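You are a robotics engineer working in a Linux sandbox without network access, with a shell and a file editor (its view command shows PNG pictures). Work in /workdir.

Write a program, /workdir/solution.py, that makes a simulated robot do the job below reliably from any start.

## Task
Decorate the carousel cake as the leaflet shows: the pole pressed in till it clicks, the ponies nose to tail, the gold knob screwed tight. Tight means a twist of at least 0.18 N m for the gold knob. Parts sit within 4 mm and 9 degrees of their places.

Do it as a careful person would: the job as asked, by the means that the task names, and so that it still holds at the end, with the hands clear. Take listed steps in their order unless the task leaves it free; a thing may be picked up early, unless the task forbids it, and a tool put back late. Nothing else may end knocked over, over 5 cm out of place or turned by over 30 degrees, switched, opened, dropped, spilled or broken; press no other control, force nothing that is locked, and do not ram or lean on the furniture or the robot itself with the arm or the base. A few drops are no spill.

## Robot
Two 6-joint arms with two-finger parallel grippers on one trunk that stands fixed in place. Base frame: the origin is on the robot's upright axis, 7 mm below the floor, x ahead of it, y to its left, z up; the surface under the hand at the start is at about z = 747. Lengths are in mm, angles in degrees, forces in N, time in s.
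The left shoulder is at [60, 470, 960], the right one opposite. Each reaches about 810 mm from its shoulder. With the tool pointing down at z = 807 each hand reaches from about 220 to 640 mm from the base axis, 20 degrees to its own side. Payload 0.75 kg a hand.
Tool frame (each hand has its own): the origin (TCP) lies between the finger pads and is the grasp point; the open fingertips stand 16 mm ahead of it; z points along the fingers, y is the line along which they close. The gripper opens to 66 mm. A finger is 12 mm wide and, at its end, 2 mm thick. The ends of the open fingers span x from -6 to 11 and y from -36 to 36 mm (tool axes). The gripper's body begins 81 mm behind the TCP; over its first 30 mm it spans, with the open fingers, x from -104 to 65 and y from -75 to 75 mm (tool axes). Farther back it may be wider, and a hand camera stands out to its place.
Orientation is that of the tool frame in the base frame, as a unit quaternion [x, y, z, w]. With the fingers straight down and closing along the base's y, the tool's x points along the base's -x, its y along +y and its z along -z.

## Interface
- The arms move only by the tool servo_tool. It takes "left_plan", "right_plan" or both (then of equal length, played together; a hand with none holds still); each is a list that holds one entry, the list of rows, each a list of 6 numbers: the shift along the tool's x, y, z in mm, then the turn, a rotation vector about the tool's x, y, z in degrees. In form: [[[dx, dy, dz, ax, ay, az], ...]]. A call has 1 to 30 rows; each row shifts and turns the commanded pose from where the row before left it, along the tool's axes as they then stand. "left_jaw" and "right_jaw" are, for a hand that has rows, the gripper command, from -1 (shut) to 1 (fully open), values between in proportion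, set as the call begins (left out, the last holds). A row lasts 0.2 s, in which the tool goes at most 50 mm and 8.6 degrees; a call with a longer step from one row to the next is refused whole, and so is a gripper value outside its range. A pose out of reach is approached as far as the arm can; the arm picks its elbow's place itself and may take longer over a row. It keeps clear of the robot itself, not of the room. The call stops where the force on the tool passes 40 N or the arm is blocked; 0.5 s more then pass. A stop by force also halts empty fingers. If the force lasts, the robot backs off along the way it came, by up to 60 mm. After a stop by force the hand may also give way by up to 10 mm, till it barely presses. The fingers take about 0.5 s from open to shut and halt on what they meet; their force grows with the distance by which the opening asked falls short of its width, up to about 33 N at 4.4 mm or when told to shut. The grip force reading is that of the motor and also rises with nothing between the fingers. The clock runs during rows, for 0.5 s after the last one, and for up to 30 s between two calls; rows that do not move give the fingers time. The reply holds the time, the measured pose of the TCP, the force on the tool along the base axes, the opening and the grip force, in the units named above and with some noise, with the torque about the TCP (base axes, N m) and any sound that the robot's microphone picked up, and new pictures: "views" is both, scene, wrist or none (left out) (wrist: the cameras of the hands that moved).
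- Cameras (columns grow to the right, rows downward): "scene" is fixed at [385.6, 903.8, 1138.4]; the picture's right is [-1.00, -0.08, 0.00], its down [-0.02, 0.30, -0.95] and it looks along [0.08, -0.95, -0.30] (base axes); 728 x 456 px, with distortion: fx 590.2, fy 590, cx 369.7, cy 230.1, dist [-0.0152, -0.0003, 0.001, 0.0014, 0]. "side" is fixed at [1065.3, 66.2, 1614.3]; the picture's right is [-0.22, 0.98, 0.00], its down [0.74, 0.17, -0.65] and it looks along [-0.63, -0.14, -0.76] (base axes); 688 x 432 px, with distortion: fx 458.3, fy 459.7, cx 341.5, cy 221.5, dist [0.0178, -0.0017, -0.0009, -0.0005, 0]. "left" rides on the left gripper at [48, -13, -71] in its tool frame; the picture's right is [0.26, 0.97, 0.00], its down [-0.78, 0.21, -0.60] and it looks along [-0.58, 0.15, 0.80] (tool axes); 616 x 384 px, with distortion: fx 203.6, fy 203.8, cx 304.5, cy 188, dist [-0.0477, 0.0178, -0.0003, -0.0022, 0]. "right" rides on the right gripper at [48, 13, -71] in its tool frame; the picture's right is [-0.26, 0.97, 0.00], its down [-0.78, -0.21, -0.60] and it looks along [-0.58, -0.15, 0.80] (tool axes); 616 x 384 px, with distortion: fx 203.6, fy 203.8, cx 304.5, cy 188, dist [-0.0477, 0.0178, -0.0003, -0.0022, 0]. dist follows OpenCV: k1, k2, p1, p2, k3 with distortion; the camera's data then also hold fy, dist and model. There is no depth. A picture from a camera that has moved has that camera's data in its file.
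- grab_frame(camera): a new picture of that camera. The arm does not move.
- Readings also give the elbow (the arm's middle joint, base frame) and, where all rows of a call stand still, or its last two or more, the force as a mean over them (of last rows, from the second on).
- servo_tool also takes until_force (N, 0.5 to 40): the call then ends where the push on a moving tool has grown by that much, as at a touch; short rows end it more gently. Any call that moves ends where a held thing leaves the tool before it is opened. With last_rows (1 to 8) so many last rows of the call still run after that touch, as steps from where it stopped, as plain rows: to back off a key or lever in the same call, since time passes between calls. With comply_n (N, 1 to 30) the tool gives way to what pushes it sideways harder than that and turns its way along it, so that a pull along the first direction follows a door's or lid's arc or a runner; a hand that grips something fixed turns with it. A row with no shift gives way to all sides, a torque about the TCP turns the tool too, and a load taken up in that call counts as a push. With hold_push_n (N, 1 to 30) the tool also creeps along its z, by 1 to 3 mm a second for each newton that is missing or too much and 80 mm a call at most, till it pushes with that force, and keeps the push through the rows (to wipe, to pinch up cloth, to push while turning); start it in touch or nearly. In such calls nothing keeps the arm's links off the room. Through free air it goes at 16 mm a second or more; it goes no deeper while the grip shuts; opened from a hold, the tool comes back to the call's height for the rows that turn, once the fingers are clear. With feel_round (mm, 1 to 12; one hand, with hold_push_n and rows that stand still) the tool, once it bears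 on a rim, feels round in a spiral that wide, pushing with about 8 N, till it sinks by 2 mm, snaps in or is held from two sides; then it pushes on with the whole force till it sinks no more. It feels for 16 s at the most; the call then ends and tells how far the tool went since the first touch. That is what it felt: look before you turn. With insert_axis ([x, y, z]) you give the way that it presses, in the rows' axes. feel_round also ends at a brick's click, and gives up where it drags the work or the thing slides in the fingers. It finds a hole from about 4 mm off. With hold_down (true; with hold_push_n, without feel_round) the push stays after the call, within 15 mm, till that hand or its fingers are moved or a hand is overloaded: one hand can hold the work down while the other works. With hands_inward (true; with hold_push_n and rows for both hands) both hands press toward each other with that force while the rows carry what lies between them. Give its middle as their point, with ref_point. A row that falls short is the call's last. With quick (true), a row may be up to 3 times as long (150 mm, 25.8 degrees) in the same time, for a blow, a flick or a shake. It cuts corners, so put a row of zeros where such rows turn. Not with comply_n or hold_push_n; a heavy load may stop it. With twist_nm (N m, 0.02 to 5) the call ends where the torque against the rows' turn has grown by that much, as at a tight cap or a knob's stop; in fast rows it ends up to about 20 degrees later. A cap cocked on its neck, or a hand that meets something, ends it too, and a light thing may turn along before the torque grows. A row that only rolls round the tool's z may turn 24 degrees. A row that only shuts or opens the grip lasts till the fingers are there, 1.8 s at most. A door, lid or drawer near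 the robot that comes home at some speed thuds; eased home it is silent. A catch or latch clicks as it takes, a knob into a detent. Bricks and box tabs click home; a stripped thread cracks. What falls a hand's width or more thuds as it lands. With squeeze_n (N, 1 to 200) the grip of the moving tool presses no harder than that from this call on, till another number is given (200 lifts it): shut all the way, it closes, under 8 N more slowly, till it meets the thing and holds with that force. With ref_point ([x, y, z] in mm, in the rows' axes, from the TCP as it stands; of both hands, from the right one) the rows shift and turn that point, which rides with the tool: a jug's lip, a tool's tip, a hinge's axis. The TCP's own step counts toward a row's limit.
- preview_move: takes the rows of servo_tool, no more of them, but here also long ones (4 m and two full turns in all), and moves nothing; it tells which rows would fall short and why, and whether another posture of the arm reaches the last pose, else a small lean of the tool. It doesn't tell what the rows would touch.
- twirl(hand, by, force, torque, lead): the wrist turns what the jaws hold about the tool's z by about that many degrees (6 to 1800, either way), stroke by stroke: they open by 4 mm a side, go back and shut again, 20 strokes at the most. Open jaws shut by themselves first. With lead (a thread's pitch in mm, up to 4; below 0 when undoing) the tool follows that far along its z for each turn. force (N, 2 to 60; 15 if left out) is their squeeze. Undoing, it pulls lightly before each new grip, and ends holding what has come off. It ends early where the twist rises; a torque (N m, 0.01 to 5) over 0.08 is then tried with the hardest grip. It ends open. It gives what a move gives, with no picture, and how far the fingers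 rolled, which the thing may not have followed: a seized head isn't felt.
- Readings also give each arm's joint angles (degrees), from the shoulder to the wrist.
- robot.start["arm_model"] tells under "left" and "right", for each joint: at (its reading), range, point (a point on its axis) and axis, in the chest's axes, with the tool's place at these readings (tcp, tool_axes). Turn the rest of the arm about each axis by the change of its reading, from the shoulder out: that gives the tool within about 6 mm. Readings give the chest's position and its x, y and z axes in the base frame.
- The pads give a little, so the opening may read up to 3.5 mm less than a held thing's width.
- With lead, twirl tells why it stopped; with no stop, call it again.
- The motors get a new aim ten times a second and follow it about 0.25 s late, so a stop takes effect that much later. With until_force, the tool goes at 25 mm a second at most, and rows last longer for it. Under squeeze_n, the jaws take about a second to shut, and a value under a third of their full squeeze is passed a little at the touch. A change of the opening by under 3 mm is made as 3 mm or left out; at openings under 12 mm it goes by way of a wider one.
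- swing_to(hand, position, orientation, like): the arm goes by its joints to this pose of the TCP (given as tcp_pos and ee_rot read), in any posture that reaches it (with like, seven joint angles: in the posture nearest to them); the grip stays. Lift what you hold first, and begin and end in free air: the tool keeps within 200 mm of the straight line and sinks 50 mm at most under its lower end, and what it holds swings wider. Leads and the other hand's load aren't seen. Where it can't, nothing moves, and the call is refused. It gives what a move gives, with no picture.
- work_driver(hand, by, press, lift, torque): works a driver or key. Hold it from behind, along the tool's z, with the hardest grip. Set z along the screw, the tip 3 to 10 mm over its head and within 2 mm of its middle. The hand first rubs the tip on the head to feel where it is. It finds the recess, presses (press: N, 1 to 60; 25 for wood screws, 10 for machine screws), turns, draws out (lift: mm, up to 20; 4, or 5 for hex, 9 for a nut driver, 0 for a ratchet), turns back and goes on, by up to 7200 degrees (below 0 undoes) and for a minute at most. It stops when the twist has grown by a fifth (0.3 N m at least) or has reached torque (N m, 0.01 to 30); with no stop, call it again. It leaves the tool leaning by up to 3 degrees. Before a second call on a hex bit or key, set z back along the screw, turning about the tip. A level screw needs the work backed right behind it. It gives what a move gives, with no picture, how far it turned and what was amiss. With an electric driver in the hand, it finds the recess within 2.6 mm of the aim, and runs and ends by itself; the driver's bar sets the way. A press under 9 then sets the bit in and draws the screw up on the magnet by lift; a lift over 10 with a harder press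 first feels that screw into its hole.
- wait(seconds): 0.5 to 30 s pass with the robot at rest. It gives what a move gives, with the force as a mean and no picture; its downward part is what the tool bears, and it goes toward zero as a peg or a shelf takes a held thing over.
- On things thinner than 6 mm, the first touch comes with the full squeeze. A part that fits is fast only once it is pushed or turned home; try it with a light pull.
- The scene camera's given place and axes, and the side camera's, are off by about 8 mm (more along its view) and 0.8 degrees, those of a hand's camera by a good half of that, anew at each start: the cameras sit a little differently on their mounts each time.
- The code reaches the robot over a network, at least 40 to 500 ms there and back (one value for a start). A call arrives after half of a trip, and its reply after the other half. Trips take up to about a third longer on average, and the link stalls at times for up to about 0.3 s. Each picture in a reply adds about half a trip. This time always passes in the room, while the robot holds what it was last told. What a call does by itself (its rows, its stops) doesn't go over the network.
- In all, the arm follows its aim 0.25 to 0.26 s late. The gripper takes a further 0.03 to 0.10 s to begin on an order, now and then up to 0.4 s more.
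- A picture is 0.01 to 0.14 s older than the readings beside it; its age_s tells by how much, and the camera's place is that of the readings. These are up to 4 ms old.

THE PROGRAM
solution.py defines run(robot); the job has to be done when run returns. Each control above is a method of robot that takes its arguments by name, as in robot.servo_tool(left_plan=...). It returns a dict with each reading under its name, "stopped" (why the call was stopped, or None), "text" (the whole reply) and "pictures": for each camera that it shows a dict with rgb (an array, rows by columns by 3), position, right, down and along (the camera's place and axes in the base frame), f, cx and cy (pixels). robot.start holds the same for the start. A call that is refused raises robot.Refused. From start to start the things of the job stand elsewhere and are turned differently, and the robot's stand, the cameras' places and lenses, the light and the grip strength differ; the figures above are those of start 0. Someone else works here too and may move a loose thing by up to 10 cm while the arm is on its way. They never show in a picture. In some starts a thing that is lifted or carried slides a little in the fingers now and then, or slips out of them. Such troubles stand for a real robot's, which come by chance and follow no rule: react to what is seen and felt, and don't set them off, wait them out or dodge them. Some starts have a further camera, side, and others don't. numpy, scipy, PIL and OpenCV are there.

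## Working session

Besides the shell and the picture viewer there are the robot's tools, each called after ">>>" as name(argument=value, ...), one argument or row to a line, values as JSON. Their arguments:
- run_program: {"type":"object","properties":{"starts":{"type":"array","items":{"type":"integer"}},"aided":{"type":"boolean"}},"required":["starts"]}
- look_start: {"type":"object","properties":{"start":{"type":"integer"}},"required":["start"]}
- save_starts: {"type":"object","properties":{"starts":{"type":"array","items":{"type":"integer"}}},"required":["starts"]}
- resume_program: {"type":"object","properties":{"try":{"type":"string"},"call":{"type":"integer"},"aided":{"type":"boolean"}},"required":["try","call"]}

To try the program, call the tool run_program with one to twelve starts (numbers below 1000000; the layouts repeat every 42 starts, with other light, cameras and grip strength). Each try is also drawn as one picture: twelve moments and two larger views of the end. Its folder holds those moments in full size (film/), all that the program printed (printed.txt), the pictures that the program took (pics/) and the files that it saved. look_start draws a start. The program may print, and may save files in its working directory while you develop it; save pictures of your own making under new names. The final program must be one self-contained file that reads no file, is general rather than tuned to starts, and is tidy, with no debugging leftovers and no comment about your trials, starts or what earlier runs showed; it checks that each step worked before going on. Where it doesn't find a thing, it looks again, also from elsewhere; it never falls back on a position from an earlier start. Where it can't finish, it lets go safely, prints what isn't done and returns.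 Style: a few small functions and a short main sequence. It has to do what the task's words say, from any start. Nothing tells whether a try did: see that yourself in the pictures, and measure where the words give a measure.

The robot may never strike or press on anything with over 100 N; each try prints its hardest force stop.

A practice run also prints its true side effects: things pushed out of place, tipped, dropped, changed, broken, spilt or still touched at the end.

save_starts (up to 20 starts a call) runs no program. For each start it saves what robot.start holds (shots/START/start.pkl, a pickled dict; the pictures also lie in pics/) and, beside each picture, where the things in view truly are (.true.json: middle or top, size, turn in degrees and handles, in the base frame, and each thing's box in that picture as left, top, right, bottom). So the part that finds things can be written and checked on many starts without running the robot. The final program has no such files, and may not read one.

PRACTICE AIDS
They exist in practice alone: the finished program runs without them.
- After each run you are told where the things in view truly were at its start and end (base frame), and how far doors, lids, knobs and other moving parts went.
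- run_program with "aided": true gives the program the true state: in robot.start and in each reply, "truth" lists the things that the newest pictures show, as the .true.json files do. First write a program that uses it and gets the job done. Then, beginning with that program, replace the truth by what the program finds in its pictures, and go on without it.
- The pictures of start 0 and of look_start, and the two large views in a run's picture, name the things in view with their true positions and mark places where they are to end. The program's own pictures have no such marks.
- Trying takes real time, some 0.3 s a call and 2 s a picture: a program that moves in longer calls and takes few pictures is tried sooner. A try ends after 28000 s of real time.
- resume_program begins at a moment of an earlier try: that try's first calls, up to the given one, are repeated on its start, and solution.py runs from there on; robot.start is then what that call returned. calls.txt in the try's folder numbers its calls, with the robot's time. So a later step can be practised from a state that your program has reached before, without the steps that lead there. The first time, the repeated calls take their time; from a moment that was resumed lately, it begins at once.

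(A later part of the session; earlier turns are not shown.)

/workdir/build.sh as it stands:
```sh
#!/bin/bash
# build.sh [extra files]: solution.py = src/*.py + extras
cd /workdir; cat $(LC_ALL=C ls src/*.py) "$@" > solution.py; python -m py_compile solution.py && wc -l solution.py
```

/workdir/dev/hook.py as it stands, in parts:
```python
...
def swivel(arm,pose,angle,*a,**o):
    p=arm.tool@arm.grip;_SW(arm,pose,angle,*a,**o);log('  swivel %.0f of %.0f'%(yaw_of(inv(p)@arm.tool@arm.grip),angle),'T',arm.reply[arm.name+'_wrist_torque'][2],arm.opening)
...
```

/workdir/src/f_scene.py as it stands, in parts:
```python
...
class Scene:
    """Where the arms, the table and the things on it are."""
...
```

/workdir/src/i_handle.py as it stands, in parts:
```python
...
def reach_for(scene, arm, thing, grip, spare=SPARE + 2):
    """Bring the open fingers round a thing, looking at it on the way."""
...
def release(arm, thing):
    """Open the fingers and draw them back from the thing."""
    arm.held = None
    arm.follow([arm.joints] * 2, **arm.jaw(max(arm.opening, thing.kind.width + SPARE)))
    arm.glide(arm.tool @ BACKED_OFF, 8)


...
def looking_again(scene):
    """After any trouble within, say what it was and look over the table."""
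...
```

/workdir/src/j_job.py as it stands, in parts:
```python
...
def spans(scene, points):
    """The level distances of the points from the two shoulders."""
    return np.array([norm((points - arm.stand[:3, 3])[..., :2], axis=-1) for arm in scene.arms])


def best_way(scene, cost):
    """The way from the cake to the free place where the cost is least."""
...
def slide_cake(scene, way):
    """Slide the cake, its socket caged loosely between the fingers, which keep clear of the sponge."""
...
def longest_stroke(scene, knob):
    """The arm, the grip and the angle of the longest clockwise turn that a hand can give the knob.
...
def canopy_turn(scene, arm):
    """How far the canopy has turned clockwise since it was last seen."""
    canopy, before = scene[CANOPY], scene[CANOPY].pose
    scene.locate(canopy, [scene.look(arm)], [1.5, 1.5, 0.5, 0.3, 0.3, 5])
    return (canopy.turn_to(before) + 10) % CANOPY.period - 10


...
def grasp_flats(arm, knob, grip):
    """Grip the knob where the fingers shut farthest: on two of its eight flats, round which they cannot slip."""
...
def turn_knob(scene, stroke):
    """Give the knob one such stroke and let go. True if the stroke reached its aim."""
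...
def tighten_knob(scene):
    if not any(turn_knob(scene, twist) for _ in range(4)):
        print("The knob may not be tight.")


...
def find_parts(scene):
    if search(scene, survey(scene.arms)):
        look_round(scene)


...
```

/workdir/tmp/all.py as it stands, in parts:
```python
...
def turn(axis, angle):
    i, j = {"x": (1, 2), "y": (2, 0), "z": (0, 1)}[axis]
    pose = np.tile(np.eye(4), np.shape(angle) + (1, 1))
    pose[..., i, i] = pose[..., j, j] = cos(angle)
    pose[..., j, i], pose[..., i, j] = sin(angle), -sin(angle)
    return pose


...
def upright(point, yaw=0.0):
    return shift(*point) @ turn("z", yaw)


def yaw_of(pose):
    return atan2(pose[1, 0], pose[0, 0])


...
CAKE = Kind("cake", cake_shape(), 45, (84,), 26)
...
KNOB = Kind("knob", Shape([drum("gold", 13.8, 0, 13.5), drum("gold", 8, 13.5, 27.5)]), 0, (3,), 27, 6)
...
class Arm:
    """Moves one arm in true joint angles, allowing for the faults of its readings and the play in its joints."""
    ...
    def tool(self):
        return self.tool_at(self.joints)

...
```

```bash
cd /workdir && cat src/i_handle.py
```

```text
# ---------------------------------------------------------------- handling

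STILL = np.zeros(6)


def park(scene, arm):
    if abs(arm.joints - HOME).max() > 5:
        travel(scene, arm, HOME)


def check(scene, thing, views, stray=1.5):
    """See a thing, and correct its pose."""
    level = thing.base is scene.ground and not thing.lies
    scene.move(thing, shift(z=thing.height - thing.place[2]) @ thing.pose)
    if level:
        scene.move(thing, upright(thing.place, yaw_of(thing.pose)))
    lean = 1.2 * (not level)
    spin = atan2(2 * stray, max(thing.kind.shape.size[:2])) * bool(thing.kind.period or thing.lies)
    if not scene.locate(thing, views, [stray, stray, 0.7, lean, lean, max(spin, 4 * bool(thing.kind.spins))]):
        raise Trouble(f"the {thing.kind.name} is not where it should be")


def reach_for(scene, arm, thing, grip, spare=SPARE + 2):
    """Bring the open fingers round a thing, looking at it on the way."""
    park(scene, scene.other(arm))
    travel(scene, arm, arm.solve_nearest(thing.pose @ grip @ BACKED_OFF), thing.kind.width + spare)
    check(scene, thing.base if thing.kind is FLAG and looks_level(arm.tool) else thing, [scene.look(arm)], 2)
    arm.settle(arm.tool_at(arm.solve_nearest(thing.pose @ grip @ shift(z=-20))), 2.5, PAD)
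    arm.settle(thing.pose @ grip, 1, PAD)


def gripped(arm, thing):
    return -4 < arm.opening - thing.kind.width < 2


def grasp(arm, thing):
    arm.send([STILL], squeeze_n=thing.kind.squeeze, **arm.jaw(0))
    if not gripped(arm, thing):
        raise Trouble(f"the fingers missed the {thing.kind.name}")
    arm.held, arm.grip = thing, inv(arm.tool) @ thing.pose


def release(arm, thing):
    """Open the fingers and draw them back from the thing."""
    arm.held = None
    arm.follow([arm.joints] * 2, **arm.jaw(max(arm.opening, thing.kind.width + SPARE)))
    arm.glide(arm.tool @ BACKED_OFF, 8)


def swivel(arm, pose, angle, step=4, **options):
    """Turn the held thing from a pose about its own axis."""
    angles = np.linspace(0, angle, int(abs(angle) / step) + 2)[1:]
    arm.follow([arm.solve_nearest(tool) for tool in pose @ turn("z", angles) @ inv(arm.grip)], **options)


def look_ahead(scene, arm, base, mouth, grip):
    """See from two sides where the base is, before a wide thing in the hand hides it."""
    views = []
    for angle in (-40 * arm.side, 0):
        travel(scene, arm, arm.solve_nearest(mouth @ upright(20 * UP, angle) @ grip, 595), 66)
        views.append(scene.look(arm))
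    check(scene, base, views)


def allow_for_slide(scene, arm):
    """See whether the held thing has slid far down in the fingers."""
    thing, views = arm.held, [scene.look(arm)]
    seen, rise = max(scene.rises(thing, (0, -7, -14), 2, views), key=lambda fit: fit[0] + 0.2 * (fit[1] > -5))
    if seen > CLEARLY_SEEN and rise < -5:
        arm.grip = inv(arm.tool) @ shift(z=rise) @ thing.pose


def aim(scene, arm, base):
    """See where the base is, and how the held thing lies in the fingers. False if that does not show."""
    thing, views = arm.held, [scene.look(arm)]
    if not gripped(arm, thing):
        raise Trouble(f"the {thing.kind.name} has left the fingers")
    pads = upright(apply(arm.tool, PAD), yaw_of(arm.tool @ turn("z", 90)))
    seen = scene.locate(thing, views, [1.5, 1, 0.7, 1.5, 1.5, 3 * bool(thing.kind.period)], pads)
    arm.grip = inv(arm.tool) @ thing.pose
    if base is not scene.ground and not thing.kind.wide:
        if base.kind is POLE:   # one view tells its lean poorly, and the errors must not add up
            scene.move(base, upright(base.place, yaw_of(base.pose)))
        check(scene, base, views)
    return seen


def lower(arm, goal, pushes):
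    """Lower the held thing to a pose, pushing a little harder at each try. Gives how far it stays above."""
    for push in pushes:
        arm.glide(goal @ inv(arm.grip), 3, push=push)
        gap = (inv(goal) @ arm.tool @ arm.grip)[2, 3]
        if gap < 1:
            break
    return gap


def tip_inward(arm, deck):
    """Tip the held pony toward the pole: leaning outward, it would wedge in its socket when it is lifted."""
    pony, inward = arm.held, unit((deck.place - arm.held.place) * [1, 1, 0])
    angle = np.clip(6 - np.degrees(pony.pose[:3, 2] @ inward), 0, 4.5)
    arm.glide(from_row([*pony.place, *angle * np.cross(UP, inward)]) @ shift(*-pony.place) @ arm.tool)


def lift_out(scene, arm):
    """Lift the held thing clear of its base. If the deck comes along, lower it again."""
    thing, base, start = arm.held, arm.held.base, arm.tool
    if base is scene[DECK]:
        tip_inward(arm, base)
    thing.base = None
    arm.glide(shift(z=35 + thing.kind.depth * (base is scene[POLE])) @ arm.tool, 8)
    if base is scene[DECK] and not clear_of_deck(scene, thing, [scene.look(arm)]):
        thing.base = base
        arm.glide(start, 3, push=1)
        raise Trouble("the deck comes up with the pony")


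def set_down(scene, arm, base, seat, back=False):
    """Carry the held thing over its seat on the base and lower it there. Back where it stood it may go unseen."""
    thing = arm.held
    depth = 0 if base is scene.ground else thing.kind.depth
    pushes, nearer = (0.5, 1.5, 2.5) + (4, 5.5) * (depth > 5), 0

    def above(height):
        pose = shift(*nearer * unit(arm.tool[:2, 0])) @ base.pose @ seat   # one camera judges distance poorly
        return shift(z=height) @ pose if base is scene.ground else pose @ shift(z=height)

    def hover(height, tolerance):
        goal = above(depth + height) @ inv(arm.grip)
        if norm((goal - arm.tool)[:2, 3]) > 30:
            raise Trouble(f"the place for the {thing.kind.name} has moved")
        arm.settle(goal, tolerance, arm.grip[:3, 3])

    lift_out(scene, arm)
    travel(scene, arm, arm.solve_nearest(above(depth + 27) @ inv(arm.grip)))
    allow_for_slide(scene, arm)
    for nearer in [0] if base.kind is DECK and not back else [0, 0, 2, -2]:   # a miss may set the deck spinning
        hover(12, 3)
        with suppress(*[Trouble] * back):
            aim(scene, arm, base)
        hover(4, 0.9)
        if lower(arm, above(max(depth - 9, 0)), pushes) < (2.5 if depth else 4.5):
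            break
        arm.glide(shift(z=15) @ arm.tool, 1.5)
    else:
        raise Trouble(f"the {thing.kind.name} does not go into its place")
    scene.put(thing, base, seat)
    for height in np.arange(0, depth - 9, 20)[::-1]:
        lower(arm, above(height), pushes)


def straighten(scene, arm, base, seat):
    """Turn the held thing, which should stand at its seat on the base, till it faces as the seat does."""
    thing = arm.held
    for _ in range(3):
        seen = aim(scene, arm, base)
        if thing.kind in PONIES and not (seen and thing.is_at(base.pose @ seat)):
            thing.base = None
            raise Trouble(f"the {thing.kind.name} stands beside its place")
        angle = yaw_of(inv(thing.pose) @ base.pose @ seat)
        if abs(angle) > 1:
            swivel(arm, arm.tool @ arm.grip, angle)
        if abs(angle) < 10:
            break
    scene.put(thing, base, seat)


def is_missing(scene, thing, views):
    """Correct a thing's pose from views from high up. True if it is loose and no longer there."""
    if thing.kind in MERINGUES and thing.done:
        return not thing.base.lost and presence(scene, thing, thing.place[None], views)[0] < 0.35
    try:
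        check(scene, thing, views)
    except Trouble:
        return thing.base is scene.ground or not scene.on(thing) and not thing.done
    if thing.kind is DECK and scene.on(thing):
        follow_deck(scene, views)
    return False


def look_round(scene):
    """Look over the table till everything that is not built in is seen again, where it was or elsewhere."""
    for aside in (0, 50, -50):
        views = []
        for arm in scene.arms:
            park(scene, scene.other(arm))
            for joints in lookouts(arm, aside, 70 * (scene[POLE].base is scene[CAKE])):
                travel(scene, arm, joints, 66)
                views.append(scene.look(arm))
        for thing in scene.things[1:]:
            if not thing.lost and is_missing(scene, thing, views):
                thing.lost, thing.done = True, False
        lost = search(scene, views)
        if not lost:
            return
    raise Trouble(f"the {lost[0].kind.name} is nowhere to be seen")


@contextmanager
def looking_again(scene):
    """After any trouble within, say what it was and look over the table."""
    try:
        yield
    except Trouble as trouble:
        print(f"Looking again: {trouble}.")
        look_round(scene)


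def move(scene, arm, thing, grip, base, pose, fasten):
    """Take a thing and set it at a pose on the base. If that fails, put it back and draw the hand clear."""
    origin, seat = (thing.base, inv(thing.base.pose) @ thing.pose), inv(base.pose) @ pose
    stays = thing.is_at(pose)
    park(scene, scene.other(arm))
    if thing.kind.wide and base is not scene.ground and not stays:
        look_ahead(scene, arm, base, pose @ shift(z=thing.kind.depth), grip)
    try:
        reach_for(scene, arm, thing, grip)
        grasp(arm, thing)
        if not stays:
            set_down(scene, arm, base, seat)
        if stays or thing.kind.period == 360:
            straighten(scene, arm, base, seat)
        if fasten:
            fasten(arm)
    except Trouble:
        arm.snags.append((arm.tool, 2))
        if thing.base is None and gripped(arm, thing):
            set_down(scene, arm, *origin, back=True)
        raise
    finally:
        if thing.base is None:
            scene.put(thing, base, seat)
            thing.lost = True   # it has dropped, perhaps into its place
        release(arm, thing)
    views = [scene.look(arm)]
    if base.kind in (CAKE, DECK):
        with suppress(Trouble):
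            check(scene, base, views)
    check(scene, thing, views)


def bring(scene, thing, base, seat, relays=(), fasten=None):
    """Move a thing, in as many moves as it takes, till it is seen at its seat on the base."""
    for attempt in range(10):
        arm, grip, holder, pose = next_move(scene, thing, base, base.pose @ seat, relays)
        with looking_again(scene):
            move(scene, arm, thing, grip, holder, pose, holder is base and fasten)
        slack = 2.5 + attempt if thing.kind in PONIES else 5 + attempt
        thing.done = thing.is_at(base.pose @ seat) and abs(thing.turn_to(base.pose @ seat)) < slack
        if thing.done:
            arm.snags, scene.other(arm).snags = [], []
            return
        if sum(cost for _, cost in arm.snags) > 30:
            break
    raise Trouble(f"the {thing.kind.name} is not in its place")
```

```bash
cd /workdir && for r in runs/04[2578]_*; do echo -n "${r#runs/}: "; grep -E "canopy turned" $r/log.txt | awk 'NR==1{f=$5} {a=b;b=$4" "$5} END{print f" | "a" | "b}'; done; sed -n 51,75p src/b_shapes2.py
```

```text
042_start2: 2,-2,1,1,0,-2 | -0.0 3,-3,1,0,0,-2 | 2.2 2,-4,1,0,0,-2
042_start23: -1,1,0,-2,1,0 | 0.1 -1,3,-1,-1,1,1 | 8.1 -1,3,-1,-1,1,1
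042_start24: -1,-3,0,-2,2,1 | -0.1 -1,-4,-1,-3,1,0 | 5.1 -1,-4,-1,-3,1,0
042_start25:  |  | 
042_start26: -1,0,-2,1,0,1 | 0.0 -1,-1,-1,1,0,1 | 2.2 -1,-1,-2,0,0,0
042_start27: 0,1,-2,1,-2,-2 | 0.2 0,1,-2,0,-3,-3 | 5.7 0,1,-2,0,-3,-3
042_start28: -1,-1,3,-2,-3,1 | -0.0 -1,-2,4,-2,-5,2 | 3.8 -1,-1,5,-2,-4,2
042_start29: 0,1,2,0,-1,0 | 0.1 0,1,3,-1,-1,0 | 2.1 0,1,3,-1,-1,0
045_start25: 1,1,1,0,2,-2 | 0.6 2,0,1,-1,3,-3 | 2.1 2,0,1,-1,4,-3
045_start29: 0,1,2,-1,3,0 | 0.6 0,2,3,-1,4,2 | 0.3 0,2,2,-1,4,2
045_start42: 1,0,0,1,-1,1 | 10.7 1,1,0,1,-2,4 | 1.5 1,0,-1,0,-2,3
045_start43: -1,0,0,1,-2,-3 | 0.6 -1,-1,1,3,-3,-2 | 2.0 -1,-1,1,4,-3,-1
045_start45: 2,1,5,-2,-1,-1 | 17.4 3,1,6,-1,-1,-1 | 1.3 3,1,7,-1,-1,0
045_start46: 0,-3,-3,1,1,-1 | 1.7 0,-4,-4,1,1,0 | 1.3 0,-5,-5,1,0,0
045_start47: 0,0,1,1,0,0 | 20.6 0,0,1,0,0,0 | 9.9 -1,-1,0,-2,-1,-1
045_start48: -1,0,-3,0,-1,-1 | 1.1 0,4,-12,-3,0,-1 | 0.6 1,5,-13,-3,1,-1
047_start12609: 0,-1,0,0,-1,2 | 0.3 0,-1,0,0,-1,2 | 26.0 0,-2,-1,-1,-2,3
047_start16810: 0,0,-1,2,-2,0 | 0.0 0,1,-1,3,-2,1 | 29.7 1,2,0,4,-2,2
047_start21011: 0,1,0,2,2,-2 | 0.0 0,2,-1,2,3,-2 | 28.1 -2,3,-2,2,5,-2
047_start25212: 1,2,3,0,2,-1 | 0.4 2,2,4,0,1,0 | 25.6 2,3,5,0,2,0
047_start29413: 1,-1,0,2,3,2 | 0.0 1,-2,-1,1,2,1 | 26.0 1,-2,-1,3,3,2
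047_start33616: 1,-1,2,1,0,3 | -0.0 0,-3,1,0,-2,2 | 25.0 0,-4,1,1,-2,2
047_start4207: -2,-1,0,-2,-2,0 | 0.1 -3,-2,0,-2,-2,0 | 23.7 -3,-3,1,-3,-1,0
047_start8408: -1,-1,-1,1,-3,-1 | 0.0 -1,-1,-1,1,-3,-1 | 21.8 -1,1,-1,2,-3,-1
048_start56: 0,-1,0,2,2,-1 | 0.1 0,-1,0,2,1,-1 | 28.4 1,-1,1,3,2,-1
048_start57:  |  | 
048_start59:  |  | 
048_start60: -2,-2,-2,3,-3,1 | 0.3 -2,-2,-2,3,-3,1 | 31.2 -3,-5,-5,3,-6,2
def pony_shape():
    return Shape([
        drum("gold", 2.45, 0, 80, sides=12),
        plate("sugar", 11, (-16, 42.5), (-12.4, 46.4), (8.5, 46.2), (12, 42.5), (12.6, 35), (9.4, 33), (-12, 32.8),
              (-14.8, 35)),
        plate("sugar", 8.3, (-15.2, 35.8), (-9.6, 31.7), (-15.7, 24.1), (-18.6, 25.1)),
        plate("sugar", 8.3, (8.1, 32.1), (13.3, 35.1), (17.2, 26.8), (15, 25.2)),
        plate("sugar", 8.1, (4, 45.3), (12.8, 40), (16, 55), (12, 59.8)),
        plate("sugar", 8.1, (12.8, 61.3), (21.7, 51.3), (20.2, 48), (12.8, 52.8)),
        plate("red", 11.9, (-6.7, 47), (4.4, 47), (3.3, 39), (-5.5, 39)),
        plate("brown", 5, (-15.7, 45.4), (-21.2, 42), (-20.8, 33.7), (-14.9, 34.5)),
        plate("brown", 5, (2.7, 47), (8.5, 58.5), (11.5, 58.5), (6, 47))])


def holder_shape(x, y, height, holes, radius):
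    return Shape([box("wood", -x, x, -y, y, 0, height)]
                 + [drum("hole", radius, height, height + 0.05, at=hole, sides=12) for hole in holes], spacing=3)


def meringue_shape(colour):
    return Shape(lofted(colour, [circle(r, z, 16) for r, z in ((11, 0), (12, 7), (11.1, 15), (6.2, 22), (0.8, 29))]))


@dataclass(eq=False)
class Kind:
```

```bash
cd /workdir && cp -r src tmp/src_095 && cat > dev/tw4.py <<'E'


def _RUN(robot):
    scene = Scene([Arm(robot, "left", 1), Arm(robot, "right", -1)])
    try:
        find_parts(scene);home=scene[CAKE].place
        way=best_way(scene,lambda p:spans(scene,p).max(0)+100*np.maximum(norm(p-home,axis=1)-38,0))
        if norm(way)>15:
            with looking_again(scene): slide_cake(scene,way)
        for step in (set_pole,set_deck,set_barrel,set_canopy,screw_knob): step(scene)
        knob=scene[KNOB]
        def undo(thr,total):
            knob.pose=upright(knob.place);arm,grip,angle=longest_stroke(scene,knob);grip=turn("z",(90-angle)/2-45)@grip
            reach_for(scene,arm,knob,grip);pose=knob.pose=upright(knob.place);grasp_flats(arm,knob,grip)
            canopy_turn(scene,arm);p=arm.tool@arm.grip
            swivel(arm,pose,total,8,push=1.5,twist_nm=thr);stop=bool(arm.reply['stopped']);c=canopy_turn(scene,arm)
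            if c>3: c-=45
            if thr<1: print(f"undo {thr}:{'STOP' if stop else 'no'} w%.0f c%.0f;"%(yaw_of(inv(p)@arm.tool@arm.grip),c),end=' ')
            release(arm,knob);return stop
        for k in range(2):
            tighten_knob(scene)
            for thr in ((.18,.24,.3),(.21,.27))[k]:
                if not undo(thr,23): break
            undo(5,39);undo(5,39)
            if k==0: print();any(turn_knob(scene, wind) for _ in range(5))
        print('loose:',end=' ');undo(.08,23)
    except Trouble as t: print('test ended:',t)
E
./build.sh dev/hook.py dev/tw4.py
```

```text
1961 solution.py
```

>>> run_program(
  starts=[504,507,513,516,522,531,537,436,453,458],
)

```text
start 504: the program ran to its end; ended at 1104 s after 733 calls; force stops 0; side effects: none; picture: runs/096_start504/film.png
truly, at the start (base frame, mm): carousel ring cake middle [463.0, 12.0, 783.0], turned -93.0 degrees; carousel deck middle [540.0, 260.0, 747.0], turned -80.0 degrees; carousel barrel middle [664.0, -274.0, 774.0], turned -166.0 degrees; white sugar pony middle [557.0, -197.0, 783.0], turned -99.0 degrees; pink sugar pony middle [490.0, -266.0, 783.0], turned -99.0 degrees; white sugar pony middle [534.0, -352.0, 783.0], turned -99.0 degrees; pink sugar pony middle [545.0, -274.0, 783.0], turned -98.0 degrees; white sugar pony middle [478.0, -343.0, 783.0], turned -99.0 degrees; pink sugar pony middle [501.0, -189.0, 783.0], turned -99.0 degrees; striped canopy middle [345.0, 285.0, 756.0], turned -89.0 degrees; blue flag middle [564.0, 381.0, 770.0], turned -89.0 degrees; pink meringue middle [281.0, 133.0, 753.0], turned 30.0 degrees; yellow meringue middle [293.0, -310.0, 753.0], turned 137.0 degrees; pink meringue middle [275.0, -403.0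, 753.0], turned -35.0 degrees; yellow meringue middle [417.0, -240.0, 753.0], turned -134.0 degrees; pink meringue middle [381.0, -177.0, 753.0], turned -171.0 degrees
truly, at the end (base frame, mm): carousel ring cake middle [422.0, 19.0, 783.0], turned -95.0 degrees; carousel deck middle [423.0, 18.0, 849.0], turned -48.0 degrees; carousel barrel middle [423.0, 18.0, 892.0], turned -158.0 degrees; white sugar pony middle [557.0, -197.0, 783.0], turned -99.0 degrees; pink sugar pony middle [490.0, -266.0, 783.0], turned -99.0 degrees; white sugar pony middle [534.0, -352.0, 783.0], turned -99.0 degrees; pink sugar pony middle [545.0, -274.0, 783.0], turned -98.0 degrees; white sugar pony middle [478.0, -343.0, 783.0], turned -99.0 degrees; pink sugar pony middle [501.0, -189.0, 783.0], turned -99.0 degrees; striped canopy middle [423.0, 19.0, 946.0], turned 69.0 degrees; blue flag middle [563.0, 381.0, 770.0], turned -89.0 degrees; pink meringue middle [281.0, 133.0, 753.0], turned 30.0 degrees; yellow meringue middle [293.0, -310.0, 753.0], turned 137.0 degrees; pink meringue middle [275.0, -403.0, 753.0], turned -35.0 degrees; yellow meringue middle [417.0, -240.0, 753.0], turned -134.0 degrees; pink meringue middle [381.0, -177.0, 753.0], turned -171.0 degrees
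undo 0.18:STOP w2 c-1; undo 0.24:STOP w3 c-1; undo 0.3:no w23 c-4; 
undo 0.21:no w23 c-8; loose: undo 0.08:no w23 c0;

start 507: the program ran to its end; ended at 1050 s after 677 calls; force stops 0; side effects: none; picture: runs/096_start507/film.png
truly, at the start (base frame, mm): carousel ring cake middle [458.0, 52.0, 785.0], turned -87.0 degrees; carousel deck middle [520.0, 306.0, 749.0], turned -73.0 degrees; carousel barrel middle [697.0, -395.0, 776.0], turned -84.0 degrees; white sugar pony middle [582.0, -147.0, 785.0], turned -94.0 degrees; pink sugar pony middle [521.0, -221.0, 785.0], turned -94.0 degrees; white sugar pony middle [571.0, -302.0, 785.0], turned -94.0 degrees; pink sugar pony middle [576.0, -224.0, 785.0], turned -94.0 degrees; white sugar pony middle [516.0, -299.0, 785.0], turned -94.0 degrees; pink sugar pony middle [526.0, -143.0, 785.0], turned -94.0 degrees; striped canopy middle [325.0, 296.0, 758.0], turned -86.0 degrees; blue flag middle [402.0, 449.0, 772.0], turned -68.0 degrees; pink meringue middle [443.0, -385.0, 755.0], turned 180.0 degrees; yellow meringue middle [441.0, -169.0, 755.0], turned -134.0 degrees; pink meringue middle [283.0, -387.0, 755.0], turned 44.0 degrees; yellow meringue middle [258.0, -30.0, 755.0], turned 52.0 degrees; pink meringue middle [414.0, -284.0, 755.0], turned 89.0 degrees
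truly, at the end (base frame, mm): carousel ring cake middle [426.0, 34.0, 785.0], turned -88.0 degrees; carousel deck middle [426.0, 34.0, 851.0], turned 86.0 degrees; carousel barrel middle [426.0, 34.0, 894.0], turned -41.0 degrees; white sugar pony middle [582.0, -147.0, 785.0], turned -94.0 degrees; pink sugar pony middle [521.0, -221.0, 785.0], turned -94.0 degrees; white sugar pony middle [571.0, -302.0, 785.0], turned -94.0 degrees; pink sugar pony middle [576.0, -224.0, 785.0], turned -94.0 degrees; white sugar pony middle [516.0, -299.0, 785.0], turned -94.0 degrees; pink sugar pony middle [526.0, -143.0, 785.0], turned -94.0 degrees; striped canopy middle [426.0, 34.0, 948.0], turned 129.0 degrees; blue flag middle [401.0, 448.0, 772.0], turned -68.0 degrees; pink meringue middle [443.0, -385.0, 755.0], turned 180.0 degrees; yellow meringue middle [441.0, -169.0, 755.0], turned -134.0 degrees; pink meringue middle [283.0, -387.0, 755.0], turned 44.0 degrees; yellow meringue middle [258.0, -30.0, 755.0], turned 52.0 degrees; pink meringue middle [414.0, -284.0, 755.0], turned 89.0 degrees
undo 0.18:no w23 c-6; 
undo 0.21:STOP w3 c-0; undo 0.27:no w23 c-5; loose: undo 0.08:no w23 c0;

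start 513: the program ran to its end; ended at 952 s after 619 calls; force stops 0; side effects: none; picture: runs/096_start513/film.png
truly, at the start (base frame, mm): carousel ring cake middle [464.0, -115.0, 794.0], turned -97.0 degrees; carousel deck middle [623.0, 124.0, 758.0], turned -103.0 degrees; carousel barrel middle [403.0, -316.0, 785.0], turned -7.0 degrees; white sugar pony middle [558.0, -347.0, 794.0], turned -93.0 degrees; pink sugar pony middle [498.0, -422.0, 794.0], turned -93.0 degrees; white sugar pony middle [550.0, -503.0, 794.0], turned -93.0 degrees; pink sugar pony middle [554.0, -425.0, 794.0], turned -93.0 degrees; white sugar pony middle [494.0, -500.0, 794.0], turned -93.0 degrees; pink sugar pony middle [502.0, -344.0, 794.0], turned -93.0 degrees; striped canopy middle [444.0, 149.0, 767.0], turned -100.0 degrees; blue flag middle [531.0, 282.0, 781.0], turned -117.0 degrees; pink meringue middle [393.0, -359.0, 764.0], turned 179.0 degrees; yellow meringue middle [306.0, -311.0, 764.0], turned -4.0 degrees; pink meringue middle [255.0, -323.0, 764.0], turned 31.0 degrees; yellow meringue middle [261.0, -76.0, 764.0], turned -93.0 degrees; pink meringue middle [425.0, -475.0, 764.0], turned -77.0 degrees
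truly, at the end (base frame, mm): carousel ring cake middle [444.0, -75.0, 794.0], turned -98.0 degrees; carousel deck middle [444.0, -76.0, 860.0], turned -165.0 degrees; carousel barrel middle [444.0, -75.0, 903.0], turned -6.0 degrees; white sugar pony middle [558.0, -347.0, 794.0], turned -93.0 degrees; pink sugar pony middle [498.0, -422.0, 794.0], turned -93.0 degrees; white sugar pony middle [550.0, -503.0, 794.0], turned -93.0 degrees; pink sugar pony middle [554.0, -425.0, 794.0], turned -93.0 degrees; white sugar pony middle [494.0, -500.0, 794.0], turned -93.0 degrees; pink sugar pony middle [502.0, -344.0, 794.0], turned -93.0 degrees; striped canopy middle [444.0, -75.0, 957.0], turned -105.0 degrees; blue flag middle [532.0, 282.0, 781.0], turned -117.0 degrees; pink meringue middle [393.0, -359.0, 764.0], turned 179.0 degrees; yellow meringue middle [306.0, -311.0, 764.0], turned -4.0 degrees; pink meringue middle [255.0, -323.0, 764.0], turned 31.0 degrees; yellow meringue middle [261.0, -76.0, 764.0], turned -93.0 degrees; pink meringue middle [425.0, -475.0, 764.0], turned -77.0 degrees
undo 0.18:STOP w6 c-1; undo 0.24:no w23 c-8; 
undo 0.21:no w23 c-8; loose: undo 0.08:no w23 c-0;

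start 516: the program ran to its end; ended at 1214 s after 783 calls; force stops 0; side effects: none; picture: runs/096_start516/film.png
truly, at the start (base frame, mm): carousel ring cake middle [487.0, 26.0, 795.0], turned -92.0 degrees; carousel deck middle [544.0, 300.0, 758.0], turned -90.0 degrees; carousel barrel middle [378.0, -286.0, 786.0], turned 63.0 degrees; white sugar pony middle [560.0, -172.0, 795.0], turned -91.0 degrees; pink sugar pony middle [502.0, -248.0, 795.0], turned -91.0 degrees; white sugar pony middle [556.0, -327.0, 795.0], turned -91.0 degrees; pink sugar pony middle [558.0, -250.0, 795.0], turned -91.0 degrees; white sugar pony middle [500.0, -326.0, 795.0], turned -91.0 degrees; pink sugar pony middle [504.0, -170.0, 795.0], turned -91.0 degrees; striped canopy middle [345.0, 307.0, 768.0], turned -88.0 degrees; blue flag middle [558.0, 444.0, 781.0], turned -83.0 degrees; pink meringue middle [337.0, -348.0, 764.0], turned -42.0 degrees; yellow meringue middle [492.0, -468.0, 764.0], turned 80.0 degrees; pink meringue middle [352.0, -148.0, 764.0], turned -83.0 degrees; yellow meringue middle [405.0, -147.0, 764.0], turned 92.0 degrees; pink meringue middle [275.0, -434.0, 764.0], turned -81.0 degrees
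truly, at the end (base frame, mm): carousel ring cake middle [446.0, 31.0, 795.0], turned -94.0 degrees; carousel deck middle [446.0, 31.0, 860.0], turned 144.0 degrees; carousel barrel middle [445.0, 32.0, 904.0], turned 173.0 degrees; white sugar pony middle [560.0, -172.0, 795.0], turned -91.0 degrees; pink sugar pony middle [502.0, -248.0, 795.0], turned -91.0 degrees; white sugar pony middle [556.0, -327.0, 795.0], turned -91.0 degrees; pink sugar pony middle [558.0, -250.0, 795.0], turned -91.0 degrees; white sugar pony middle [500.0, -326.0, 795.0], turned -91.0 degrees; pink sugar pony middle [504.0, -170.0, 795.0], turned -91.0 degrees; striped canopy middle [445.0, 31.0, 958.0], turned -50.0 degrees; blue flag middle [558.0, 445.0, 781.0], turned -83.0 degrees; pink meringue middle [337.0, -348.0, 764.0], turned -42.0 degrees; yellow meringue middle [492.0, -468.0, 764.0], turned 80.0 degrees; pink meringue middle [352.0, -148.0, 764.0], turned -83.0 degrees; yellow meringue middle [405.0, -147.0, 764.0], turned 92.0 degrees; pink meringue middle [275.0, -434.0, 764.0], turned -81.0 degrees
undo 0.18:STOP w3 c-1; undo 0.24:no w23 c-5; 
undo 0.21:STOP w4 c0; undo 0.27:no w22 c-8; loose: undo 0.08:no w23 c0;

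start 522: the program ran to its end; ended at 1263 s after 801 calls; force stops 0; side effects: none; picture: runs/096_start522/film.png
truly, at the start (base frame, mm): carousel ring cake middle [490.0, -31.0, 777.0], turned -94.0 degrees; carousel deck middle [589.0, 223.0, 740.0], turned -89.0 degrees; carousel barrel middle [336.0, -348.0, 768.0], turned -58.0 degrees; white sugar pony middle [582.0, -231.0, 777.0], turned -89.0 degrees; pink sugar pony middle [528.0, -310.0, 777.0], turned -89.0 degrees; white sugar pony middle [585.0, -387.0, 777.0], turned -89.0 degrees; pink sugar pony middle [584.0, -309.0, 777.0], turned -89.0 degrees; white sugar pony middle [529.0, -388.0, 777.0], turned -89.0 degrees; pink sugar pony middle [526.0, -232.0, 777.0], turned -89.0 degrees; striped canopy middle [391.0, 233.0, 750.0], turned -107.0 degrees; blue flag middle [562.0, 375.0, 763.0], turned -110.0 degrees; pink meringue middle [508.0, -508.0, 746.0], turned -8.0 degrees; yellow meringue middle [463.0, -297.0, 746.0], turned -16.0 degrees; pink meringue middle [433.0, -490.0, 746.0], turned -8.0 degrees; yellow meringue middle [400.0, -243.0, 746.0], turned -175.0 degrees; pink meringue middle [305.0, -446.0, 746.0], turned 160.0 degrees
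truly, at the end (base frame, mm): carousel ring cake middle [455.0, -12.0, 777.0], turned -95.0 degrees; carousel deck middle [455.0, -12.0, 842.0], turned 176.0 degrees; carousel barrel middle [456.0, -12.0, 886.0], turned 18.0 degrees; white sugar pony middle [582.0, -231.0, 777.0], turned -89.0 degrees; pink sugar pony middle [528.0, -310.0, 777.0], turned -89.0 degrees; white sugar pony middle [585.0, -387.0, 777.0], turned -89.0 degrees; pink sugar pony middle [584.0, -309.0, 777.0], turned -89.0 degrees; white sugar pony middle [529.0, -388.0, 777.0], turned -89.0 degrees; pink sugar pony middle [526.0, -232.0, 777.0], turned -89.0 degrees; striped canopy middle [456.0, -12.0, 940.0], turned 53.0 degrees; blue flag middle [562.0, 375.0, 763.0], turned -110.0 degrees; pink meringue middle [508.0, -508.0, 746.0], turned -8.0 degrees; yellow meringue middle [463.0, -297.0, 746.0], turned -16.0 degrees; pink meringue middle [433.0, -490.0, 746.0], turned -8.0 degrees; yellow meringue middle [400.0, -243.0, 746.0], turned -175.0 degrees; pink meringue middle [305.0, -446.0, 746.0], turned 160.0 degrees
undo 0.18:STOP w2 c1; undo 0.24:STOP w4 c-1; undo 0.3:no w23 c-4; 
undo 0.21:STOP w2 c-0; undo 0.27:no w23 c-6; loose: undo 0.08:no w23 c-0;

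start 531: the program ran to its end; ended at 1195 s after 665 calls; force stops 0; side effects: none; picture: runs/096_start531/film.png
truly, at the start (base frame, mm): carousel ring cake middle [500.0, -104.0, 782.0], turned -89.0 degrees; carousel deck middle [570.0, 145.0, 745.0], turned -84.0 degrees; carousel barrel middle [352.0, -608.0, 773.0], turned 33.0 degrees; white sugar pony middle [549.0, -307.0, 782.0], turned -91.0 degrees; pink sugar pony middle [492.0, -384.0, 782.0], turned -91.0 degrees; white sugar pony middle [548.0, -463.0, 782.0], turned -91.0 degrees; pink sugar pony middle [548.0, -385.0, 782.0], turned -91.0 degrees; white sugar pony middle [492.0, -462.0, 782.0], turned -91.0 degrees; pink sugar pony middle [493.0, -306.0, 782.0], turned -91.0 degrees; striped canopy middle [346.0, 188.0, 755.0], turned -65.0 degrees; blue flag middle [632.0, 290.0, 768.0], turned -88.0 degrees; pink meringue middle [265.0, -429.0, 751.0], turned -102.0 degrees; yellow meringue middle [437.0, -362.0, 751.0], turned -134.0 degrees; pink meringue middle [660.0, -508.0, 751.0], turned 76.0 degrees; yellow meringue middle [428.0, -505.0, 751.0], turned -24.0 degrees; pink meringue middle [404.0, -554.0, 751.0], turned -136.0 degrees
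truly, at the end (base frame, mm): carousel ring cake middle [461.0, -86.0, 782.0], turned -89.0 degrees; carousel deck middle [462.0, -87.0, 847.0], turned -165.0 degrees; carousel barrel middle [462.0, -87.0, 891.0], turned -62.0 degrees; white sugar pony middle [549.0, -307.0, 782.0], turned -91.0 degrees; pink sugar pony middle [492.0, -384.0, 782.0], turned -91.0 degrees; white sugar pony middle [548.0, -463.0, 782.0], turned -91.0 degrees; pink sugar pony middle [548.0, -385.0, 782.0], turned -91.0 degrees; white sugar pony middle [492.0, -462.0, 782.0], turned -91.0 degrees; pink sugar pony middle [493.0, -306.0, 782.0], turned -91.0 degrees; striped canopy middle [462.0, -87.0, 945.0], turned -17.0 degrees; blue flag middle [632.0, 290.0, 768.0], turned -88.0 degrees; pink meringue middle [265.0, -429.0, 751.0], turned -102.0 degrees; yellow meringue middle [437.0, -362.0, 751.0], turned -134.0 degrees; pink meringue middle [660.0, -508.0, 751.0], turned 76.0 degrees; yellow meringue middle [428.0, -505.0, 751.0], turned -24.0 degrees; pink meringue middle [404.0, -554.0, 751.0], turned -136.0 degrees
undo 0.18:no w23 c-6; 
undo 0.21:STOP w4 c-1; undo 0.27:no w23 c-7; loose: undo 0.08:no w23 c-0;

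start 537: the program ran to its end; ended at 1394 s after 853 calls; force stops 0; side effects: none; picture: runs/096_start537/film.png
truly, at the start (base frame, mm): carousel ring cake middle [466.0, -47.0, 779.0], turned -94.0 degrees; carousel deck middle [554.0, 212.0, 743.0], turned -89.0 degrees; carousel barrel middle [408.0, -303.0, 770.0], turned 69.0 degrees; white sugar pony middle [560.0, -269.0, 779.0], turned -93.0 degrees; pink sugar pony middle [500.0, -344.0, 779.0], turned -93.0 degrees; white sugar pony middle [552.0, -425.0, 779.0], turned -93.0 degrees; pink sugar pony middle [556.0, -347.0, 779.0], turned -93.0 degrees; white sugar pony middle [496.0, -422.0, 779.0], turned -93.0 degrees; pink sugar pony middle [504.0, -266.0, 779.0], turned -93.0 degrees; striped canopy middle [380.0, 261.0, 752.0], turned -93.0 degrees; blue flag middle [623.0, 337.0, 766.0], turned -79.0 degrees; pink meringue middle [422.0, -489.0, 749.0], turned -37.0 degrees; yellow meringue middle [288.0, -417.0, 749.0], turned 109.0 degrees; pink meringue middle [299.0, -300.0, 749.0], turned 78.0 degrees; yellow meringue middle [267.0, -466.0, 749.0], turned -150.0 degrees; pink meringue middle [499.0, -506.0, 749.0], turned -5.0 degrees
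truly, at the end (base frame, mm): carousel ring cake middle [434.0, -31.0, 779.0], turned -95.0 degrees; carousel deck middle [434.0, -31.0, 845.0], turned -118.0 degrees; carousel barrel middle [434.0, -31.0, 888.0], turned -164.0 degrees; white sugar pony middle [561.0, -269.0, 779.0], turned -93.0 degrees; pink sugar pony middle [501.0, -343.0, 779.0], turned -93.0 degrees; white sugar pony middle [552.0, -425.0, 779.0], turned -93.0 degrees; pink sugar pony middle [556.0, -347.0, 779.0], turned -93.0 degrees; white sugar pony middle [496.0, -421.0, 779.0], turned -94.0 degrees; pink sugar pony middle [505.0, -266.0, 779.0], turned -93.0 degrees; striped canopy middle [434.0, -31.0, 942.0], turned -75.0 degrees; blue flag middle [622.0, 337.0, 766.0], turned -79.0 degrees; pink meringue middle [422.0, -489.0, 749.0], turned -37.0 degrees; yellow meringue middle [288.0, -417.0, 749.0], turned 109.0 degrees; pink meringue middle [299.0, -300.0, 749.0], turned 78.0 degrees; yellow meringue middle [267.0, -466.0, 749.0], turned -150.0 degrees; pink meringue middle [499.0, -506.0, 749.0], turned -5.0 degrees
Looking again: the right arm stopped in row 5 (right hand): the held thing left the tool; the commanded pose is now the measured one.
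Looking again: the pole is not where it should be.
undo 0.18:STOP w4 c-1; undo 0.24:no w23 c-8; 
undo 0.21:STOP w3 c-0; undo 0.27:no w23 c-4; loose: undo 0.08:no w23 c0;

start 436: the program ran to its end; ended at 1098 s after 732 calls; force stops 0; side effects: none; picture: runs/096_start436/film.png
truly, at the start (base frame, mm): carousel ring cake middle [414.0, 40.0, 791.0], turned -88.0 degrees; carousel deck middle [498.0, 305.0, 754.0], turned -98.0 degrees; carousel barrel middle [370.0, -416.0, 782.0], turned -12.0 degrees; white sugar pony middle [497.0, -160.0, 791.0], turned -85.0 degrees; pink sugar pony middle [448.0, -242.0, 791.0], turned -85.0 degrees; white sugar pony middle [510.0, -316.0, 791.0], turned -85.0 degrees; pink sugar pony middle [503.0, -238.0, 791.0], turned -85.0 degrees; white sugar pony middle [454.0, -320.0, 791.0], turned -85.0 degrees; pink sugar pony middle [441.0, -165.0, 791.0], turned -85.0 degrees; striped canopy middle [294.0, 295.0, 764.0], turned -68.0 degrees; blue flag middle [516.0, 467.0, 778.0], turned -64.0 degrees; pink meringue middle [310.0, -187.0, 760.0], turned -13.0 degrees; yellow meringue middle [288.0, -238.0, 760.0], turned 35.0 degrees; pink meringue middle [492.0, -412.0, 760.0], turned 0.0 degrees; yellow meringue middle [634.0, -270.0, 760.0], turned 90.0 degrees; pink meringue middle [369.0, -210.0, 760.0], turned 30.0 degrees
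truly, at the end (base frame, mm): carousel ring cake middle [379.0, 27.0, 791.0], turned -89.0 degrees; carousel deck middle [379.0, 27.0, 857.0], turned -152.0 degrees; carousel barrel middle [379.0, 28.0, 900.0], turned 84.0 degrees; white sugar pony middle [497.0, -160.0, 791.0], turned -85.0 degrees; pink sugar pony middle [448.0, -242.0, 791.0], turned -85.0 degrees; white sugar pony middle [510.0, -316.0, 791.0], turned -85.0 degrees; pink sugar pony middle [503.0, -238.0, 791.0], turned -85.0 degrees; white sugar pony middle [454.0, -320.0, 791.0], turned -85.0 degrees; pink sugar pony middle [441.0, -165.0, 791.0], turned -85.0 degrees; striped canopy middle [380.0, 27.0, 954.0], turned -8.0 degrees; blue flag middle [516.0, 466.0, 777.0], turned -64.0 degrees; pink meringue middle [310.0, -187.0, 760.0], turned -13.0 degrees; yellow meringue middle [288.0, -238.0, 760.0], turned 35.0 degrees; pink meringue middle [492.0, -412.0, 760.0], turned 0.0 degrees; yellow meringue middle [634.0, -270.0, 760.0], turned 90.0 degrees; pink meringue middle [369.0, -210.0, 760.0], turned 30.0 degrees
Looking again: the deck is not where it should be.
undo 0.18:no w23 c-9; 
undo 0.21:no w23 c-5; loose: undo 0.08:no w23 c0;

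start 453: the program ran to its end; ended at 1159 s after 739 calls; force stops 0; side effects: none; picture: runs/096_start453/film.png
truly, at the start (base frame, mm): carousel ring cake middle [466.0, -47.0, 779.0], turned -94.0 degrees; carousel deck middle [554.0, 211.0, 743.0], turned -89.0 degrees; carousel barrel middle [408.0, -303.0, 770.0], turned 69.0 degrees; white sugar pony middle [560.0, -269.0, 779.0], turned -93.0 degrees; pink sugar pony middle [500.0, -344.0, 779.0], turned -93.0 degrees; white sugar pony middle [552.0, -425.0, 779.0], turned -93.0 degrees; pink sugar pony middle [556.0, -347.0, 779.0], turned -93.0 degrees; white sugar pony middle [496.0, -422.0, 779.0], turned -93.0 degrees; pink sugar pony middle [504.0, -266.0, 779.0], turned -93.0 degrees; striped canopy middle [380.0, 261.0, 752.0], turned -93.0 degrees; blue flag middle [623.0, 337.0, 766.0], turned -79.0 degrees; pink meringue middle [422.0, -489.0, 749.0], turned -37.0 degrees; yellow meringue middle [288.0, -417.0, 749.0], turned 109.0 degrees; pink meringue middle [299.0, -300.0, 749.0], turned 78.0 degrees; yellow meringue middle [267.0, -466.0, 749.0], turned -150.0 degrees; pink meringue middle [499.0, -506.0, 749.0], turned -5.0 degrees
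truly, at the end (base frame, mm): carousel ring cake middle [428.0, -32.0, 779.0], turned -97.0 degrees; carousel deck middle [427.0, -32.0, 845.0], turned -111.0 degrees; carousel barrel middle [427.0, -32.0, 888.0], turned 159.0 degrees; white sugar pony middle [560.0, -269.0, 779.0], turned -93.0 degrees; pink sugar pony middle [500.0, -344.0, 779.0], turned -93.0 degrees; white sugar pony middle [552.0, -425.0, 779.0], turned -93.0 degrees; pink sugar pony middle [556.0, -347.0, 779.0], turned -93.0 degrees; white sugar pony middle [496.0, -422.0, 779.0], turned -93.0 degrees; pink sugar pony middle [504.0, -266.0, 779.0], turned -93.0 degrees; striped canopy middle [427.0, -32.0, 942.0], turned -68.0 degrees; blue flag middle [621.0, 337.0, 766.0], turned -79.0 degrees; pink meringue middle [422.0, -489.0, 749.0], turned -37.0 degrees; yellow meringue middle [288.0, -417.0, 749.0], turned 109.0 degrees; pink meringue middle [299.0, -300.0, 749.0], turned 78.0 degrees; yellow meringue middle [267.0, -466.0, 749.0], turned -150.0 degrees; pink meringue middle [499.0, -506.0, 749.0], turned -5.0 degrees
undo 0.18:STOP w2 c-0; undo 0.24:no w23 c-6; 
undo 0.21:STOP w2 c-0; undo 0.27:STOP w2 c0; loose: undo 0.08:no w23 c-0;

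start 458: the program ran to its end; ended at 1096 s after 779 calls; force stops 0; side effects: none; picture: runs/096_start458/film.png
truly, at the start (base frame, mm): carousel ring cake middle [478.0, -4.0, 777.0], turned -86.0 degrees; carousel deck middle [534.0, 270.0, 740.0], turned -81.0 degrees; carousel barrel middle [467.0, -356.0, 768.0], turned -128.0 degrees; white sugar pony middle [617.0, -194.0, 777.0], turned -81.0 degrees; pink sugar pony middle [575.0, -280.0, 777.0], turned -81.0 degrees; white sugar pony middle [643.0, -348.0, 777.0], turned -81.0 degrees; pink sugar pony middle [630.0, -271.0, 777.0], turned -81.0 degrees; white sugar pony middle [587.0, -357.0, 777.0], turned -81.0 degrees; pink sugar pony middle [562.0, -203.0, 777.0], turned -81.0 degrees; striped canopy middle [347.0, 245.0, 750.0], turned -84.0 degrees; blue flag middle [540.0, 401.0, 764.0], turned -85.0 degrees; pink meringue middle [328.0, -194.0, 746.0], turned 22.0 degrees; yellow meringue middle [403.0, -317.0, 746.0], turned 104.0 degrees; pink meringue middle [392.0, -200.0, 746.0], turned 1.0 degrees; yellow meringue middle [408.0, -388.0, 746.0], turned 74.0 degrees; pink meringue middle [451.0, -197.0, 746.0], turned -136.0 degrees
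truly, at the end (base frame, mm): carousel ring cake middle [444.0, 6.0, 777.0], turned -86.0 degrees; carousel deck middle [444.0, 6.0, 843.0], turned -55.0 degrees; carousel barrel middle [444.0, 7.0, 886.0], turned -54.0 degrees; white sugar pony middle [617.0, -194.0, 777.0], turned -81.0 degrees; pink sugar pony middle [575.0, -280.0, 777.0], turned -81.0 degrees; white sugar pony middle [643.0, -348.0, 777.0], turned -81.0 degrees; pink sugar pony middle [630.0, -271.0, 777.0], turned -81.0 degrees; white sugar pony middle [587.0, -357.0, 777.0], turned -81.0 degrees; pink sugar pony middle [562.0, -203.0, 777.0], turned -81.0 degrees; striped canopy middle [444.0, 7.0, 940.0], turned 103.0 degrees; blue flag middle [540.0, 401.0, 764.0], turned -85.0 degrees; pink meringue middle [328.0, -194.0, 746.0], turned 22.0 degrees; yellow meringue middle [403.0, -317.0, 746.0], turned 104.0 degrees; pink meringue middle [392.0, -200.0, 746.0], turned 1.0 degrees; yellow meringue middle [408.0, -388.0, 746.0], turned 74.0 degrees; pink meringue middle [451.0, -197.0, 746.0], turned -136.0 degrees
undo 0.18:STOP w2 c0; undo 0.24:no w24 c-7; 
undo 0.21:STOP w3 c-0; undo 0.27:STOP w4 c-1; loose: undo 0.08:no w23 c0;
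```

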